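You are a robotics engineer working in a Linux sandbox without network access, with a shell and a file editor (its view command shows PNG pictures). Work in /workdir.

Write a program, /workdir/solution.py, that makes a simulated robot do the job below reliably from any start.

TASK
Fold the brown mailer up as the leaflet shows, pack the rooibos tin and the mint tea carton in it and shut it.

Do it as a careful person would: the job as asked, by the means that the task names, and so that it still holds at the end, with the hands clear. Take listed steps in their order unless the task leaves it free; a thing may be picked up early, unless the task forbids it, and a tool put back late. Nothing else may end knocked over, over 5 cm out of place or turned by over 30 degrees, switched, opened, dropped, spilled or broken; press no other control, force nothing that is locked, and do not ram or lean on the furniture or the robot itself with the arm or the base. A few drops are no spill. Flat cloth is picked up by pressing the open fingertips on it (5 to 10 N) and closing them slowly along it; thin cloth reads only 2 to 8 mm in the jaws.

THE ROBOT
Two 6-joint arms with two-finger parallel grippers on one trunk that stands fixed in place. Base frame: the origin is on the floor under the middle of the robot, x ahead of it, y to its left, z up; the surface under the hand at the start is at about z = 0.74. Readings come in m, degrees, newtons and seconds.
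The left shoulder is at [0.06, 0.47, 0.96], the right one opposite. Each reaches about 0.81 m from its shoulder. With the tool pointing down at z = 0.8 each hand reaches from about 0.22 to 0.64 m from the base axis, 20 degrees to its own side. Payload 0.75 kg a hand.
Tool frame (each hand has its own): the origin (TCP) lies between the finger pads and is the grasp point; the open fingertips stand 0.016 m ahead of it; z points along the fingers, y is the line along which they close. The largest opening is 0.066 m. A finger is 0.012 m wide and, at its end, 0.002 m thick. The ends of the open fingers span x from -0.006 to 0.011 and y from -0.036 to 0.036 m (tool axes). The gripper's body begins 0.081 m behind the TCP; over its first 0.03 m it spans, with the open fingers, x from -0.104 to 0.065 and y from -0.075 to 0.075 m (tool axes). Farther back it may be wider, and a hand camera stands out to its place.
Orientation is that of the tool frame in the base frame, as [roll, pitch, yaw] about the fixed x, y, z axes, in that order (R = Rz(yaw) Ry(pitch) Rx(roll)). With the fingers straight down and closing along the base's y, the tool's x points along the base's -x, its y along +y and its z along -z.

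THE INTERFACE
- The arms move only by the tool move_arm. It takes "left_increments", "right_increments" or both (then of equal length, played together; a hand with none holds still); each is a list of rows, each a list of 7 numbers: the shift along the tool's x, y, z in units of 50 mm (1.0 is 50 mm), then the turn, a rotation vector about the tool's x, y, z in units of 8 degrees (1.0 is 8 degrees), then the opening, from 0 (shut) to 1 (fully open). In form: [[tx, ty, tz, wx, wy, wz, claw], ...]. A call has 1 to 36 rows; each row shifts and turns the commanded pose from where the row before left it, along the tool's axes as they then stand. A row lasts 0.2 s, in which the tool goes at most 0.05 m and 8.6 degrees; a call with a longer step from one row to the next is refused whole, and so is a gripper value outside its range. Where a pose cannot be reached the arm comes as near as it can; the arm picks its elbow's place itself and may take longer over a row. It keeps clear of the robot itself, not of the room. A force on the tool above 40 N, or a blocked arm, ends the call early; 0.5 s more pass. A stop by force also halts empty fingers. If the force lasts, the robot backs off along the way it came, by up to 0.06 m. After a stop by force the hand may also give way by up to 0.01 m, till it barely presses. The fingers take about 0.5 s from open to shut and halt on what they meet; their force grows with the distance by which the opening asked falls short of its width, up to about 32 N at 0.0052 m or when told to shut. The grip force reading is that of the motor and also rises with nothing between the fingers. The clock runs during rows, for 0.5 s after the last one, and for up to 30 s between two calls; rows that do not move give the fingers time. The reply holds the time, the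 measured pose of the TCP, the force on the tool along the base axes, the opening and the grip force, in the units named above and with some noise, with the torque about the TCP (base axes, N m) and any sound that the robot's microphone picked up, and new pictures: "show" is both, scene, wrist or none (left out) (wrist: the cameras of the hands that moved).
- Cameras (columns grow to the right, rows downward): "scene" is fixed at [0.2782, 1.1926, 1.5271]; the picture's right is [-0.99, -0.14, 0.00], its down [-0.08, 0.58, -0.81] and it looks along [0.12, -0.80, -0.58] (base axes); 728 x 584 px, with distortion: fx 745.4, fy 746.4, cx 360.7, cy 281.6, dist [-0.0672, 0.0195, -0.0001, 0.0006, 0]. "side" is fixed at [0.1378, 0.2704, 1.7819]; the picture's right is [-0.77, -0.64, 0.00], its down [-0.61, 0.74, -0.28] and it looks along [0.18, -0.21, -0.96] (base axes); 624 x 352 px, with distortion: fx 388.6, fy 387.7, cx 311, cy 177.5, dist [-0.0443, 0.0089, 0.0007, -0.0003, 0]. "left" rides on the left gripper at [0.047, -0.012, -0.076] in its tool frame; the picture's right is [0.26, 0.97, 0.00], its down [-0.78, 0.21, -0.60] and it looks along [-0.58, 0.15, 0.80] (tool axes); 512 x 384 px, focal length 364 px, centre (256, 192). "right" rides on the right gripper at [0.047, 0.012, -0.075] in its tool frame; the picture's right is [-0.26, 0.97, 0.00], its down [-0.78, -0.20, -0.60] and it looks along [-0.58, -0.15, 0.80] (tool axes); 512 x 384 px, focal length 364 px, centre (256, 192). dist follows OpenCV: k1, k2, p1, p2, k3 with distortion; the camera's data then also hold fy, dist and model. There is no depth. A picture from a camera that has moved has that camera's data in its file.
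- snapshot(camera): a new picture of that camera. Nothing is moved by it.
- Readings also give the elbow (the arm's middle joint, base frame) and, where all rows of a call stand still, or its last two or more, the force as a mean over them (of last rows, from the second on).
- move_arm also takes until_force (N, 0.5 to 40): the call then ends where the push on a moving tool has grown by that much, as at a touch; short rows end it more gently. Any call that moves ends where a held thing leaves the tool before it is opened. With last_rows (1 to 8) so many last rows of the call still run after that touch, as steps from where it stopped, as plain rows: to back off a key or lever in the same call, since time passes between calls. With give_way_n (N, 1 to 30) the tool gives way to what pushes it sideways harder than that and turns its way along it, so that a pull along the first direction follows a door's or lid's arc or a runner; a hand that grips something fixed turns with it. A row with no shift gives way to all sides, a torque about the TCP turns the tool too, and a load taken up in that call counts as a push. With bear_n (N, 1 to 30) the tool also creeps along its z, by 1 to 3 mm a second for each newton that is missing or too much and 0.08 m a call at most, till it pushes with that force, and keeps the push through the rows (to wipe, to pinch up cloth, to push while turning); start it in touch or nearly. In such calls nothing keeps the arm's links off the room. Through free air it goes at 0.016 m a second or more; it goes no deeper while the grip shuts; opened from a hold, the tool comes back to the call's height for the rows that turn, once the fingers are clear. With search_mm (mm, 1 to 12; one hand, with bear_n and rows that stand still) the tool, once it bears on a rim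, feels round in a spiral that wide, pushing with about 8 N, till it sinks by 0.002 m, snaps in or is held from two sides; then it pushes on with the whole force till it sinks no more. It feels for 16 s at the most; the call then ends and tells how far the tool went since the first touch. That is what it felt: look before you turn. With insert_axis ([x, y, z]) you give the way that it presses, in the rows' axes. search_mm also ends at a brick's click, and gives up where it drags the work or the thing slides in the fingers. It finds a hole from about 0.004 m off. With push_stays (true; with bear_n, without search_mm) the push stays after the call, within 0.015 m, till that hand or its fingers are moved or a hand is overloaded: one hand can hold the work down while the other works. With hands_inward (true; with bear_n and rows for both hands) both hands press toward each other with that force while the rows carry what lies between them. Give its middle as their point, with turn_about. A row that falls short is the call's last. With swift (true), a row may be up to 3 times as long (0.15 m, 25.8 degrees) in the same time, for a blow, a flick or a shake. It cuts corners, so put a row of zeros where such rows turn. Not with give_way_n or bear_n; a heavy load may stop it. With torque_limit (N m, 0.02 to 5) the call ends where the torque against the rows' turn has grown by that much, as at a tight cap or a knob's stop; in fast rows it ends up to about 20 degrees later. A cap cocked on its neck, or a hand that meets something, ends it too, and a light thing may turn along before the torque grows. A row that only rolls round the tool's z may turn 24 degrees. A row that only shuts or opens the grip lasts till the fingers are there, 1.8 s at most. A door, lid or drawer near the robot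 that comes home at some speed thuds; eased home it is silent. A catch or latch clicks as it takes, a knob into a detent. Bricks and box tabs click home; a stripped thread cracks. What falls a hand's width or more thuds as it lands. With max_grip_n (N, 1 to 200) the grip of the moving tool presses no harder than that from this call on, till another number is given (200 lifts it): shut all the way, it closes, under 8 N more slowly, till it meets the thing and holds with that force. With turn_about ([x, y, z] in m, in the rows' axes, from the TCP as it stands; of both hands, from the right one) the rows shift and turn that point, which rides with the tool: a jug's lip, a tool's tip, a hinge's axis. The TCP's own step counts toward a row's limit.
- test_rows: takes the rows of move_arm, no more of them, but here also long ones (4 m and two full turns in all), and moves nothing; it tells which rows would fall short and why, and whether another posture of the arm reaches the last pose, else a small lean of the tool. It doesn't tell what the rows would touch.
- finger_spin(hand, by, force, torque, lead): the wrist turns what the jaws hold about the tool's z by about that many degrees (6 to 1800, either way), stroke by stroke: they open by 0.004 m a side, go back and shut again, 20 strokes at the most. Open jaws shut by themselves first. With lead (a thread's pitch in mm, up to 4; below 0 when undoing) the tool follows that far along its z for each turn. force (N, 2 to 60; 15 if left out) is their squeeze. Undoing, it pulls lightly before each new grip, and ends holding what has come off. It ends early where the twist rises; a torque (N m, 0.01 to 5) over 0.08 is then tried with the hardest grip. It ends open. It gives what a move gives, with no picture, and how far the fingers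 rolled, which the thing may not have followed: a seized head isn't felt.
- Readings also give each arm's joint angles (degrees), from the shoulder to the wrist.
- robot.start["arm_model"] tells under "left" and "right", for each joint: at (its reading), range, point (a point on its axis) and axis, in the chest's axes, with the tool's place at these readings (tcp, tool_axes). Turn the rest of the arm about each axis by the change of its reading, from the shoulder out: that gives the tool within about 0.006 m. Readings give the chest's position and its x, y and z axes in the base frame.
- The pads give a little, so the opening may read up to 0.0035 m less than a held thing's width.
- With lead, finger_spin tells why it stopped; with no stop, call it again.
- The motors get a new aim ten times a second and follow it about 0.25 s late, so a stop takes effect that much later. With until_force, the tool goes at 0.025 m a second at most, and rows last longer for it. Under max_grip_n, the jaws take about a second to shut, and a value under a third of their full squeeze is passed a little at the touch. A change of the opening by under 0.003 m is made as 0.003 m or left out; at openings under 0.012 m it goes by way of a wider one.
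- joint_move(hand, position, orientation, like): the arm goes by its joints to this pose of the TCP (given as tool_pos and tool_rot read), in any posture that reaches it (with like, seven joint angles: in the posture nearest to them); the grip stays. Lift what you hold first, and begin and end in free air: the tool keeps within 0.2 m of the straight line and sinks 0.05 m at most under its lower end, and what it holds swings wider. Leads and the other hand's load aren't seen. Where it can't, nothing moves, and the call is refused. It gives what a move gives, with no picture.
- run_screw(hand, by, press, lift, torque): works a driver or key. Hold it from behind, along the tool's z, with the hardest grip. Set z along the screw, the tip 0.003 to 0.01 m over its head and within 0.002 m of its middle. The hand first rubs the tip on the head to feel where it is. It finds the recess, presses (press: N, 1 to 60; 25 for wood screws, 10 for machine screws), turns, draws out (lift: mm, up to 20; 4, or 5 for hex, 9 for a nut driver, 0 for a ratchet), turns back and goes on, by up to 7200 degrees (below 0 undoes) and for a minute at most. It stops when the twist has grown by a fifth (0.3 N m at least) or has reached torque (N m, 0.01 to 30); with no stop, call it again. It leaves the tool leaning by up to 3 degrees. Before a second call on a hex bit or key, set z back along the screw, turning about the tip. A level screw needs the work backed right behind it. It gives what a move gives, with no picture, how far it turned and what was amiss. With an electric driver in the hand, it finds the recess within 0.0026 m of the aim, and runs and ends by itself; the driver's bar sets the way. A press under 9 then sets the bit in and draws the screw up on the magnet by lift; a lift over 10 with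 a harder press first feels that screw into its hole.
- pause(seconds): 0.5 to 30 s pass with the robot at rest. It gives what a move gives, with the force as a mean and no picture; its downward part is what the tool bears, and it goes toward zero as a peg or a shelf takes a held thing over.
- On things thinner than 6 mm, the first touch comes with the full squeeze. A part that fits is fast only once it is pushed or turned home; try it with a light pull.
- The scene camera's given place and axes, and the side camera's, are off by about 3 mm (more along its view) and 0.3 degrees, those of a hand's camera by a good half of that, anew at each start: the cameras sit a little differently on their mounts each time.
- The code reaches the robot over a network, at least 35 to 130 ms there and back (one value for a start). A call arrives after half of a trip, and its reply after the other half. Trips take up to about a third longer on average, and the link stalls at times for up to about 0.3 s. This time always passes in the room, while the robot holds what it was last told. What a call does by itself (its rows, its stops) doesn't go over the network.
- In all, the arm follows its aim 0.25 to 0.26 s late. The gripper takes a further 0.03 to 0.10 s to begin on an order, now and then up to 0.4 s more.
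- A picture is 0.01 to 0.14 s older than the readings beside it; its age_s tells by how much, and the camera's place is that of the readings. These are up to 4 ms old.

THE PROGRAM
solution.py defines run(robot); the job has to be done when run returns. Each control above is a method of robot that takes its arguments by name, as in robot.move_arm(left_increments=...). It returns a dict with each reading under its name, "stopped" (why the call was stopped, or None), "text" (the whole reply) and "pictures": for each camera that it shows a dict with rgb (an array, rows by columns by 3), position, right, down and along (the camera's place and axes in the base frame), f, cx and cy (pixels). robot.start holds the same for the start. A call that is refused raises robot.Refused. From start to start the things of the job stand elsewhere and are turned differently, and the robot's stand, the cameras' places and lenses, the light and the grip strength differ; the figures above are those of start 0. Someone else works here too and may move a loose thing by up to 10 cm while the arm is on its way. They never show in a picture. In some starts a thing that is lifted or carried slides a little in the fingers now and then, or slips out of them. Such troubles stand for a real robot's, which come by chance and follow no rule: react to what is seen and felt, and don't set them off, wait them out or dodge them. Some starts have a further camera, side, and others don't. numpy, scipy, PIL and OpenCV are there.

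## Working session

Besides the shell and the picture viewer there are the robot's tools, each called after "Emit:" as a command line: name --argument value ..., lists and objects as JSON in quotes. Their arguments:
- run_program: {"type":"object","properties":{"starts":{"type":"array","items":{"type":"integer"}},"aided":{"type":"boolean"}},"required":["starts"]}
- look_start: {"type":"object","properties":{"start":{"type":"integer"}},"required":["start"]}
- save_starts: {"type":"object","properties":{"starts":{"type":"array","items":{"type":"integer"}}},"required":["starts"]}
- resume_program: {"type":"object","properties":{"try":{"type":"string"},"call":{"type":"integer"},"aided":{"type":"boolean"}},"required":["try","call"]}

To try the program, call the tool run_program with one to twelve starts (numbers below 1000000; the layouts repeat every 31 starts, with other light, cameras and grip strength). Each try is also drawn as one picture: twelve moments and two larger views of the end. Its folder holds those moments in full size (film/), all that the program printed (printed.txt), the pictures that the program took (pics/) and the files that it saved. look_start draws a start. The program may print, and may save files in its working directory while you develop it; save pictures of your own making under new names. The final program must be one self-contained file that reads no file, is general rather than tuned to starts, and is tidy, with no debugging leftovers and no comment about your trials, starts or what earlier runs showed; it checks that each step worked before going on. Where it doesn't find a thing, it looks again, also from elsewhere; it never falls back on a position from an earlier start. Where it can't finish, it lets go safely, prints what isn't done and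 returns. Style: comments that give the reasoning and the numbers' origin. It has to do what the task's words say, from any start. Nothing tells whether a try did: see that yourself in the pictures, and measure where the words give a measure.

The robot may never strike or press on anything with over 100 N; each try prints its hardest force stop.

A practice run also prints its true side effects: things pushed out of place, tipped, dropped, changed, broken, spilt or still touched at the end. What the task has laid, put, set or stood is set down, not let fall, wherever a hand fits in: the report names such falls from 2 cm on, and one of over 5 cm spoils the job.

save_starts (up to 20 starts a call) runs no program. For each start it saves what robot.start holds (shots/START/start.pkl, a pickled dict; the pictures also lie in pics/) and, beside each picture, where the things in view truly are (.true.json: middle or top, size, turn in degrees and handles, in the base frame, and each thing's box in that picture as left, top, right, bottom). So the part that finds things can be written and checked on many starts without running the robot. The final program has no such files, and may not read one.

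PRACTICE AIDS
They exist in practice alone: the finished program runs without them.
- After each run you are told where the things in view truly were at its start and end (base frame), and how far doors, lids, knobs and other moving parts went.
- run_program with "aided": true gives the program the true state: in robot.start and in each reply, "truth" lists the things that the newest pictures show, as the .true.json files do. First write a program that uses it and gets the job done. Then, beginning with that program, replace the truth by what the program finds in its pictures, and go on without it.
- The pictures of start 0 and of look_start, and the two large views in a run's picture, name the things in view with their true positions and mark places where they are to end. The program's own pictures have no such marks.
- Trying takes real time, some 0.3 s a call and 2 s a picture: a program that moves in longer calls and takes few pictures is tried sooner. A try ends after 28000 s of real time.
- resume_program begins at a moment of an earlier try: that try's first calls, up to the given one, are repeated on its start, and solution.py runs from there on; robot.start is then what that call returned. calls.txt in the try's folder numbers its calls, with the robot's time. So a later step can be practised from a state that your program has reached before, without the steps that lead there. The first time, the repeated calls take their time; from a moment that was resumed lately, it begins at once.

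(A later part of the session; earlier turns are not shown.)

View /workdir/tmp/v.png

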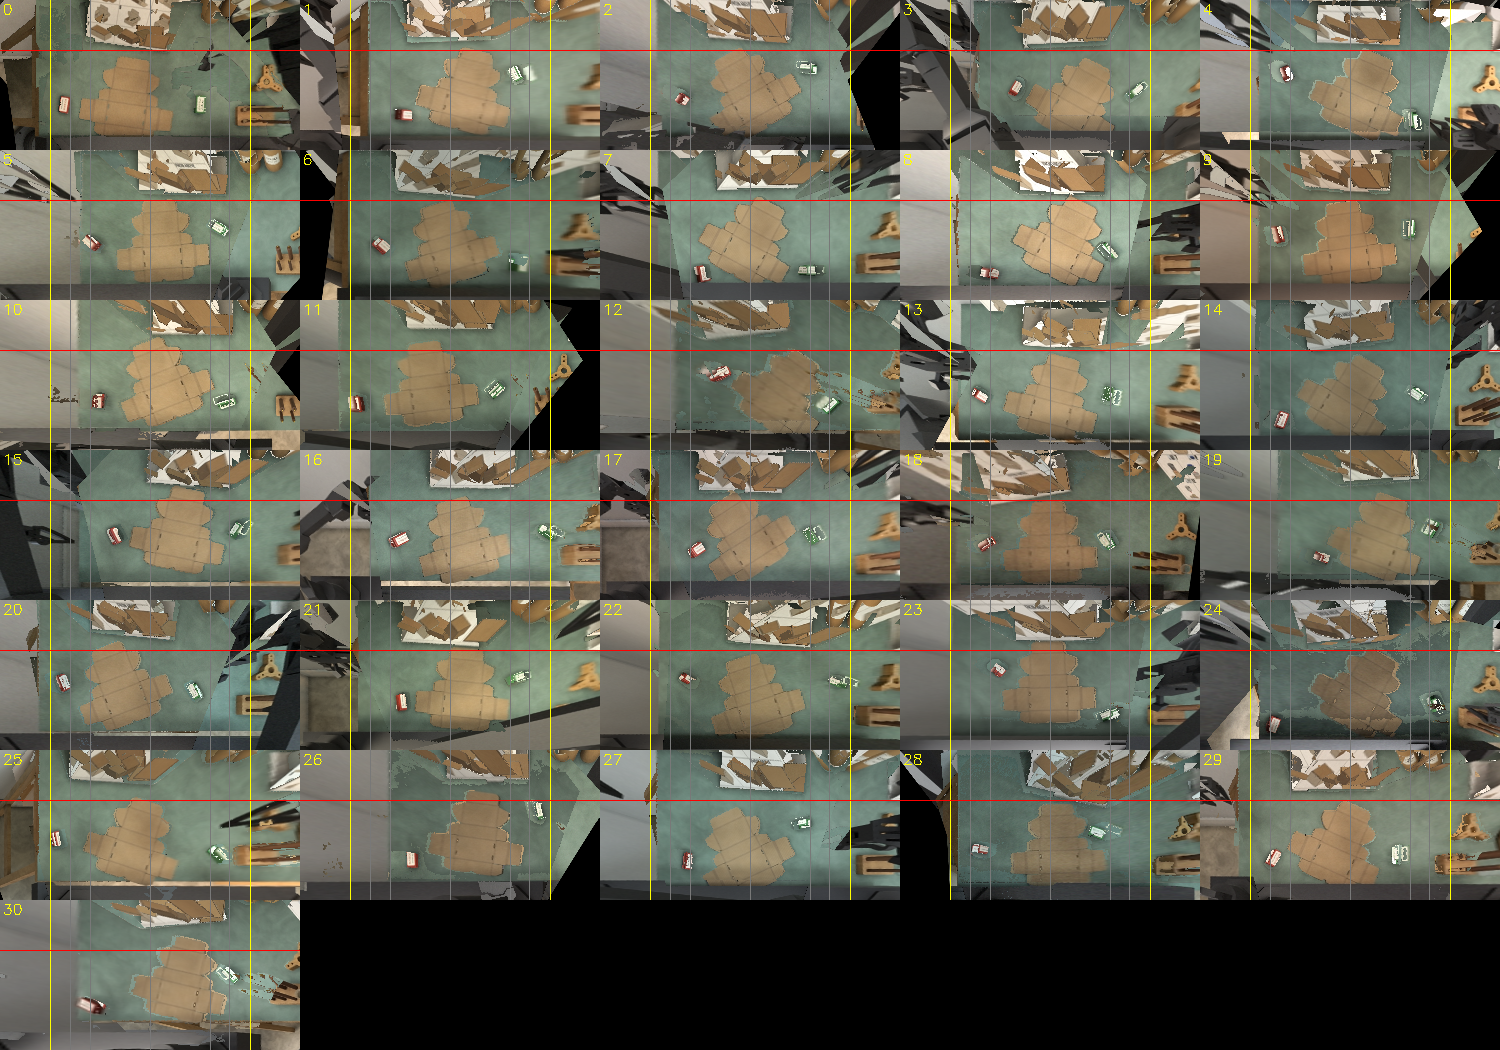

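```bash
cd /workdir; wc -l dev/*.py tools/*; cat dev/base.py
```

```text
   37 dev/base.py
   22 dev/card.py
  130 dev/ctl.py
   15 dev/devrun.py
   18 dev/e1.py
   23 dev/e10.py
   12 dev/e11.py
   15 dev/e12.py
   16 dev/e13.py
   17 dev/e14.py
   13 dev/e15.py
   18 dev/e16.py
    7 dev/e17.py
   17 dev/e18.py
   21 dev/e19.py
   14 dev/e2.py
    8 dev/e20.py
    5 dev/e21.py
    9 dev/e22.py
   14 dev/e23.py
    9 dev/e24.py
    6 dev/e25.py
   10 dev/e26.py
   11 dev/e27.py
   10 dev/e28.py
    2 dev/e29.py
   20 dev/e3.py
   26 dev/e4.py
   21 dev/e5.py
   31 dev/e6.py
   15 dev/e7.py
   12 dev/e8.py
   25 dev/e9.py
   47 dev/kin.py
   17 dev/mv.py
  224 dev/sight.py
  200 dev/steps.py
   67 tools/clr.py
   14 tools/dry.py
   28 tools/env.py
   22 tools/geo.py
    1 tools/last.sh
   10 tools/mk.py
   16 tools/mont.py
    1 tools/o.sh
   11 tools/pics.py
   12 tools/plot.py
 1299 total
import numpy as np, cv2, pickle, time
from scipy.spatial.transform import Rotation as Rot
np.set_printoptions(precision=4, suppress=True, linewidth=200)
SIDES=('left','right')
X,Y,Z=np.eye(3)
def pose(p,R=np.eye(3)):
    T=np.eye(4); T[:3,:3]=R; T[:3,3]=p; return T
def unit(v):
    v=np.asarray(v,float); return v/np.linalg.norm(v)
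def frame(z,x=None,y=None):
    z=unit(z)
    if x is not None:
        x=unit(np.asarray(x,float)-z*np.dot(x,z)); y=np.cross(z,x)
    else:
        y=unit(np.asarray(y,float)-z*np.dot(y,z)); x=np.cross(y,z)
    return np.array([x,y,z]).T
def rv(axis,deg): return cv2.Rodrigues(unit(axis)*np.radians(deg))[0]
def rotvec(R): return Rot.from_matrix(R).as_rotvec()
DOWN=frame([0,0,-1],x=[-1,0,0])
def read_pose(r,s): return pose(r[s+'_tool_pos'],Rot.from_euler('xyz',r[s+'_tool_rot'],degrees=True).as_matrix())
def between(A,B,t):
    return pose(A[:3,3]*(1-t)+B[:3,3]*t,A[:3,:3]@cv2.Rodrigues(rotvec(A[:3,:3].T@B[:3,:3])*t)[0])
def gap(A,B):
    return np.linalg.norm(A[:3,3]-B[:3,3]),np.degrees(np.linalg.norm(rotvec(A[:3,:3].T@B[:3,:3])))
def row(A,B,g):
    D=np.linalg.inv(A)@B
    return [*(D[:3,3]/0.05),*(np.degrees(rotvec(D[:3,:3]))/8),float(g)]
def at(p,R,tip): return pose(np.asarray(p,float)-R@np.asarray(tip,float),R)
def mirror(T):
    M=np.diag([1,-1,1.]); return pose(M@T[:3,3],M@T[:3,:3]@M)
def sided(h,T): return T if h=='left' else mirror(T)
def other(h): return 'right' if h=='left' else 'left'
def tilt(az,deg,yaw):
    """Fingers down, turned by yaw, then leant by deg so that they point toward azimuth az."""
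    return rv([np.sin(np.radians(az)),-np.cos(np.radians(az)),0],deg)@rv(Z,yaw)@DOWN
def shifted(T,d): return pose(T[:3,3]+d,T[:3,:3])
class Failed(Exception): pass
```

```bash
cd /workdir; cat dev/kin.py dev/card.py
```

```text
class Chain:
    J=[0,1,3,4,5,6]
    def __init__(s,m,chest=(0,0,0.96)):
        s.at=np.radians(np.array(m['at'])[s.J]); s.lim=np.radians(np.array(m['range'])[s.J])
        s.pt=np.array(m['point'])[s.J]+chest; s.ax=np.array([unit(m['axis'][j]) for j in s.J])
        U,_,V=np.linalg.svd(np.array(m['tool_axes']).T)
        s.T0=pose(np.array(m['tcp'])+chest,U@V)
        s.K=np.array([[[0,-a[2],a[1]],[a[2],0,-a[0]],[-a[1],a[0],0]] for a in s.ax]); s.K2=s.K@s.K
    def fk(s,q,full=False):
        d=(q-s.at)[:,None,None]; Rs=np.eye(3)+np.sin(d)*s.K+(1-np.cos(d))*s.K2
        R=np.eye(3); p=np.zeros(3); P=np.empty((6,3)); A=np.empty((6,3))
        for i in range(6):
            P[i]=R@s.pt[i]+p; A[i]=R@s.ax[i]; R=R@Rs[i]; p=P[i]-R@s.pt[i]
        T=pose(p,R)@s.T0
        if not full: return T
        return T,np.vstack([np.cross(A,T[:3,3]-P).T,A.T]),P
    def ik(s,T,q,n=40):
        q=np.array(q,float)
        for _ in range(n):
            C,J,_=s.fk(q,True)
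            e=np.r_[T[:3,3]-C[:3,3],rotvec(T[:3,:3]@C[:3,:3].T)]
            if np.abs(e).max()<1e-6: break
            d=J.T@np.linalg.solve(J@J.T+1e-6*np.eye(6),e)
            q+=d*min(1,0.4/np.abs(d).max())
        return q
    def posture(s,T):
        """Joint angles for a pose with the elbow up and the wrist bent down."""
        w=T[:3,3]-.2*T[:3,2]-s.pt[0]; a=-np.arctan2(w[1],w[0]); q=np.array([a,.5,1.4,0,1.2,0])
        q[5]=min(np.radians(np.arange(-180,180,60)),key=lambda r:gap(s.fk(np.r_[q[:5],r]),T)[1])
        q=s.ik(T,q)
        if q[4]<0: q[3:]=q[3]+np.pi,-q[4],q[5]+np.pi
        return (q+np.pi)%(2*np.pi)-np.pi
    def room(s,q): return np.degrees(np.minimum(q-s.lim[:,0],s.lim[:,1]-q).min())
def read_q(r,h): return np.radians(np.array(r[h+'_joint angles'])[Chain.J])
BULK=np.array([[(-35,-77,-112),(27,77,-70)],[(-35,-25,-215),(25,25,-112)],[(-112,-22,-150),(-35,22,-93)],[(27,-30,-97),(63,8,-72)]])/1e3
def hand_boxes(w,k=1):
    finger=np.array([[(-26,5,-70),(24,32,-40)],[(-18,3,-40),(17,22,-10)],[(-10,0,-10),(13,12,16)]])/1e3+[0,w/2,0]
    return np.concatenate([np.sort(BULK*[1,k,1],1),finger,np.sort(finger*[1,-1,1],1)])
_CORNERS=np.array([p for p in np.ndindex(4,4,4) if sum(v in (0,3) for v in p)>=2])/3
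def hand_points(w,k=1):
    b=hand_boxes(w,k); return (b[:,None,0]+_CORNERS*(b[:,1]-b[:,0])[:,None]).reshape(-1,3)
def spacing(A,wa,B,wb):
    """Least distance between two hands."""
    def one(A,wa,B,wb,k):
        D=np.linalg.inv(B)@A; p=(hand_points(wa,k)@D[:3,:3].T+D[:3,3])[:,None]; b=hand_boxes(wb,-k)
        return np.maximum(b[:,0]-p,p-b[:,1]).max(2).min()
    return min(one(A,wa,B,wb,1),one(B,wb,A,wa,-1))
THICK=0.0028
def _arc(cx,cy,r,a0,a1,n=5): return [(cx+r*np.cos(a),cy+r*np.sin(a)) for a in np.radians(np.linspace(a0,a1,n))]
def _sym(half): return half+[(x,-y) for x,y in half[::-1]]
def make_panels():
    P={}
    P['base']=(None,None,None,_sym([(-56.5,98.3),(56.5,98.3)]))
    P['front']=('base',(-56.5,0),(0,1),_sym(_arc(-119,0,10,0,90)+[(-119,95),(-56.5,95)]))
    P['back']=('base',(56.5,0),(0,-1),_sym([(56.5,95),(119.5,95)]))
    P['lid']=('back',(119.5,0),(0,-1),_sym([(119.5,88),(229.2,88)]))
    P['tuck']=('lid',(229.2,0),(0,-1),_sym([(229.2,83.3)]+_arc(268,65.3,18,90,0)))
    for n,s in (('L',1),('R',-1)):
        m=lambda pts:[(x,s*y) for x,y in pts]
        ear=[(59,95),(59,142.7),(63,146.6),(101,146.6),(115.6,120.5),(117.5,95)]
        P['fear'+n]=('front',(0,95*s),(s,0),m([(-x,y) for x,y in ear]))
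        P['bear'+n]=('back',(0,95*s),(s,0),m(ear))
        P['wing'+n]=('lid',(0,87*s),(s,0),m([(121.7,88),(126,101),(137.5,115.7),(152.5,130),(168.7,141.3),(204.5,141.3),(223,88)]))
        P['outer'+n]=('base',(0,98.3*s),(s,0),m([(-57.5,98.3),(-57.5,161.4),(57.5,161.4),(57.5,98.3)]))
        P['top'+n]=('outer'+n,(0,161.4*s),(s,0),m([(-53.3,161.4),(-53.1,168.1),(53.1,168.1),(53.3,161.4)]))
        P['inner'+n]=('top'+n,(0,168.1*s),(s,0),m([(-53.1,168.1),(-51,228.6),(-40,228.6),(-38,231.6),(-21,231.6),(-19,228.6),(19,228.6),(21,231.6),(38,231.6),(40,228.6),(51,228.6),(53.1,168.1)]))
    return P
PANELS=make_panels()
SLOTS=[[(x*18,s*89.5),(x*41,s*89.5),(x*41,s*93.5),(x*18,s*93.5)] for x in (1,-1) for s in (1,-1)]
```

```bash
cd /workdir; cat dev/ctl.py dev/devrun.py dev/e25.py
```

```text
NONE=np.zeros(3); TIP=np.array([.003,0,.0164]); STIFF=np.degrees([2.8,4.6,4.0,1.4,.9,.3])
def lead(chain,q,way):
    """Degrees by which a joint's aim must lead it, going up (+1), down (-1) or standing (0)."""
    _,_,P=chain.fk(q,True); r=np.hypot(*(P[[2,4]]-P[1])[:,:2].T); load=(r[0]*.85+r[1]*1.25)*9.81-6.9
    up=np.array([.17,.75-.15*load,.45,.15,.1,.15]); down=np.array([-.17,-1.58-.25*load,-.48,-.22,-.38,-.12])
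    return np.radians((up+down)/2+way*(up-down)/2)
class Arm:
    def __init__(s,name,start,world):
        s.name,s.chain,s.world=name,world.chain[name],world; s.read(start)
        s.cmd=read_pose(start,name); s.q=s.qm.copy(); s.way=np.zeros(6); s.trim=np.zeros(6); s.push=NONE; s.grip=round(s.width/.066,2)
    def read(s,r):
        s.qm=s.chain.ik(read_pose(r,s.name),read_q(r,s.name)); s.width=r[s.name+'_gripper_width']; s.force=np.array(r[s.name+'_contact_force']); s.moment=np.array(r[s.name+'_moment'])
    @property
    def off(s): return s.world.x[s.world.OFF[s.name]]
    @property
    def now(s): return s.chain.fk(s.qm+s.off)
    @property
    def aim(s): return s.chain.fk(s.q+s.off)
    def last(s,rows): return rows[-1] if rows else (s.q,s.grip,s.push)
    def line(s,targets,grip=None,v=.025,turn=6,after=None,push=None):
        """Rows (joint angles, opening, force to exert) along straight lines through the given true poses."""
        out=list(after or []); q,g,F=s.last(out); g=g if grip is None else grip; A=s.chain.fk(q+s.off); q=q+s.off
        targets=targets if isinstance(targets,list) else [targets]
        for B,G in zip(targets,np.broadcast_to(F if push is None else push,(len(targets),3))):
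            d,a=gap(A,B); n=max(1,int(np.ceil(max(d/v,a/turn,np.linalg.norm(G-F)/5)-1e-6)))
            for k in range(n):
                T=between(A,B,(k+1)/n); q=s.chain.ik(T,q)
                if gap(s.chain.fk(q),T)[0]>2e-4 or s.chain.room(q-s.off)<2: raise Failed(f'{s.name} hand cannot reach {T[:3,3].round(3)} {np.degrees(q).round()}')
                out.append((q-s.off,g,F+(G-F)*(k+1)/n))
            A,F=B,G
        return out
    def swing(s,T,grip=None,v=.04,after=None):
        """Rows to a pose, by even turns of the joints; slower toward the end so that the arm does not overrun."""
        out=list(after or []); q0,g,_=s.last(out); g=g if grip is None else grip
        q1=s.chain.posture(T)-s.off
        if gap(s.chain.fk(q1+s.off),T)[0]>2e-4 or s.chain.room(q1)<2: raise Failed(f'{s.name} hand cannot reach {T[:3,3].round(3)} {np.degrees(q1).round()}')
        F=[s.chain.fk(q0+(q1-q0)*t) for t in np.linspace(0,1,9)]; n=int(np.ceil(8*max(max(d/v,a/7) for d,a in map(gap,F,F[1:]))))
        steps=np.cumsum([.5]+[1]*max(n-1,0)+[.5,.2]); return out+[(q0+(q1-q0)*t/steps[-1],g,NONE) for t in steps]
    def stay(s,n=1,grip=None,after=None):
        out=list(after or []); q,g,F=s.last(out); return out+[(q,g if grip is None else grip,F)]*n
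    def poses(s,rows):
        """The poses to command so that the joints, held back by their friction and their load, pass through the rows."""
        out=[]; there=(s.q if s.push.any() else s.qm).copy(); A=s.cmd
        for q,g,F in rows:
            T,J,_=s.chain.fk(q,True); load,more=(J.T@np.r_[f,np.cross(T[:3,:3]@TIP,f)]/STIFF for f in (F,F-s.push))
            move=abs(q-there)>np.radians(.08); way=np.where(move,np.sign(q-there),np.where(abs(more)>np.radians(.08),np.sign(more),s.way))
            s.trim[way!=s.way]=0; s.way=way; there[move]=q[move]
            B=s.chain.fk(q+lead(s.chain,q,s.way)+s.trim+load); d,a=gap(A,B); n=int(np.ceil(max(d/.049,a/7.9,1e-9)))
            out.append([(between(A,B,(k+1)/n),g) for k in range(n)]); A=B; s.q,s.grip,s.push=q,g,F
        return out
class Bot:
    def __init__(s,robot):
        s.robot=robot; s.r=robot.start; s.n=0; s.log=[]
        if STATE:
            s.__dict__.update(pickle.loads(STATE)); s.W=World({h:Chain(ARM[h]) for h in SIDES}); s.W.__dict__.update(s.w)
            s.arm={h:Arm(h,s.r,s.W) for h in SIDES}
            for h in SIDES: s.arm[h].__dict__.update(s.a[h])
        else:
            s.W=World({h:Chain(robot.start['arm_model'][h]) for h in SIDES}); s.arm={h:Arm(h,s.r,s.W) for h in SIDES}
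        s.left,s.right=s.arm['left'],s.arm['right']
    def took(s,r,tag,hands=()):
        s.r=r; s.n+=1
        for a in s.arm.values(): a.read(r)
        B=inv(s.W.box())
        for h in hands:
            a=s.arm[h]; M=B@a.now; C=B@a.aim
            print(f"#{s.n} {tag} {h[0]}",*(M[:3,3]*1e3).round().astype(int),'e',*((M[:3,3]-C[:3,3])*1e3).round().astype(int),'F',*a.force.round().astype(int),f'w{a.width*1e3:.0f}',(r['stopped'] or '')[:60],end='| ')
        odd={k:v for k,v in r.items() if not k.startswith(('left_','right_','chest')) and k not in ('clock','text','pictures','truth','stopped') and 'allow a turn' not in k}
        if odd: print('  ODD',odd)
        if r.get('truth') and r['pictures']: print(angles(r))
        elif hands: print()
        s.log.append(dict(tag=tag,r=r,n=s.n)); s.note()
    def note(s):
        if not s.log: return
        s.log[-1]['state']=pickle.dumps(dict(w={k:v for k,v in s.W.__dict__.items() if k!='chain'},a={h:{k:v for k,v in a.__dict__.items() if k not in ('chain','world')} for h,a in s.arm.items()},n=s.n,**{k:v for k,v in s.__dict__.items() if k.startswith('m_')}))
    def run(s,left=None,right=None,tag='',**kw):
        plans={h:list(p) for h,p in (('left',left),('right',right)) if p}; n=max(map(len,plans.values()))
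        s.check(plans,n,tag)
        P={h:s.arm[h].poses(p+[p[-1]]*(n-len(p))) for h,p in plans.items()}; flat={h:[] for h in P}
        for i in range(n):
            m=max(len(P[h][i]) for h in P)
            for h in P: flat[h]+=P[h][i]+[P[h][i][-1]]*(m-len(P[h][i]))
        n=len(next(iter(flat.values())))
        for i in range(0,n,36):
            args=dict(kw)
            if i+36<n: args.pop('show',None)
            for h in P:
                a=s.arm[h]; args[h+'_increments']=rows=[]
                for B,g in flat[h][i:i+36]: rows.append(row(a.cmd,B,g)); a.cmd=B
            r=s.robot.move_arm(**args); s.took(r,tag,P if i+36>=n or r['stopped'] else ())
            if r['stopped'] and 'left the tool' in r['stopped']:
                for h in P: s.arm[h].cmd=read_pose(r,h)
                return r
            if r['stopped'] or any('out of reach' in k for k in r): raise Failed(f"stopped: {r['stopped']}")
        return r
    def check(s,plans,n,tag):
        worst={}
        for i in range(n):
            H=[]
            for h,a in s.arm.items():
                q,g,_=plans[h][min(i,len(plans[h])-1)] if h in plans else a.last([]); T=a.chain.fk(q+a.off); H+=[T,g*.066]
                p=apply(T,hand_points(g*.066,sign(h))); d=np.maximum(p[:,0]-.178,np.maximum(p[:,2]-.833,.783-p[:,2])).min()
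                worst[h+' stand']=min(worst.get(h+' stand',1),d); worst[h+' table']=min(worst.get(h+' table',1),p[:len(BULK)*len(_CORNERS),2].min()-TABLE)
            worst['hands']=min(worst.get('hands',1),spacing(*H))
        for k,d in worst.items():
            if d<.008: print(f'   CLOSE {tag}: {k} {d*1e3:.0f}')
            if d<-.002: raise Failed(f'{tag}: {k} would collide {s.W.x[36:39]}')
    def views(s,names=None):
        return [s.W.view(n,p,*((s.arm[n].qm,s.arm[n].width) if n in SIDES else ())) for n,p in s.r['pictures'].items() if names is None or n in names]
    def look(s,names=None,wide=False):
        out=[s.W.look([v],wide) for v in s.views(names)]; print('    look',out,(s.W.x[s.W.BOX]*[1e3,1e3,57.3]).round(1)); s.note(); return out
    def settle(s,hands,tol=.0012,n=3,**kw):
        for _ in range(n):
            P={}
            for h in hands:
                a=s.arm[h]
                if gap(a.now,a.aim)[0]>tol:
                    e=a.q-a.qm; a.trim+=.7*e*(np.sign(e)==a.way); P[h]=a.stay(1)
            if not P: break
            s.run(**P,tag='settle',**kw)
    def calibrate(s):
        W=s.W; V=s.views()
        for v in V:
            if v.name in SIDES: W.mount_from_fingers(v)
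        F=[v for v in V if v.name not in SIDES]; W.find_blank(F)
        for v in F: W.look([v])
        for k,(p,az,deg,yaw) in enumerate(CAL):
            B=W.box(); P={h:s.arm[h].stay(2,after=s.arm[h].swing(B@sided(h,pose(p,tilt(az,deg,yaw))),1)) for h in SIDES}
            s.run(**P,show='wrist',tag='cal'); s.look(wide=k<2)
CAL=[((-.04,.16,.2),0,0,-20),((.02,.17,.13),180,20,-10),((-.04,.14,.09),0,0,10),((.02,.2,.1),-90,20,-20),((-.01,.21,.13),0,0,-75),((.08,.18,.13),0,0,-125)]
def short(n): return ''.join(w[0] for w in n.replace('brown mailer ','').split())
TRUE={'front wall':'front','back wall':'back','lid':'lid','lid flap':'tuck','tuck flap':'tuck'}
for _s,_S in (('left','L'),('right','R')): TRUE.update({f'{_s} front ear':'fear'+_S,f'{_s} back ear':'bear'+_S,f'{_s} lid wing':'wing'+_S,f'{_s} outer wall':'outer'+_S,f'{_s} wall top':'top'+_S,f'{_s} inner wall':'inner'+_S})
def true_angles(r): return {TRUE.get(t['name'][13:],t['name']):t['now'] for t in r.get('truth',[]) if 'now' in t and t['name'].startswith('brown')}
def angles(r):
    m={t['name']:t for t in r.get('truth',[])}.get('brown mailer')
    return (f"T {m['centre'][0]*1e3:.0f} {m['centre'][1]*1e3:.0f} {m['yaw']+90:.0f}{' TILT%d'%m['tilt'] if m['tilt'] else ''} " if m else 'T ')+' '.join(f"{k}={t:.0f}" for k,t in sorted(true_angles(r).items()) if abs(t)>1.5)
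import sys, traceback
def run(robot):
    old=sys.stdout; sys.stdout=open('out.txt','w'); b=None
    try: b=Bot(robot); job(b)
    except Exception as e: print('EXC',repr(e)[:200],[f'{f.name}:{f.lineno}' for f in traceback.extract_tb(e.__traceback__)][1:6])
    finally:
        if b: pickle.dump(b.log,open('log.pkl','wb'))
        sys.stdout.close(); sys.stdout=old
def job(b):
    L,R=Hand(b,'left'),Hand(b,'right')
    front_wall2(L,R); all_ears(L,R); side(R,L)
    watch(b,L,R,outerR=90,topR=90,innerR=90,fearR=90,bearR=90,front=None,back=None)
    come(R,ROLL_HOLD,0); press(R,ROLL_HOLD,22); side(L,R)
    watch(b,L,R,outerL=90,topL=90,innerL=90,fearL=90,bearL=90,front=None,back=None)
```

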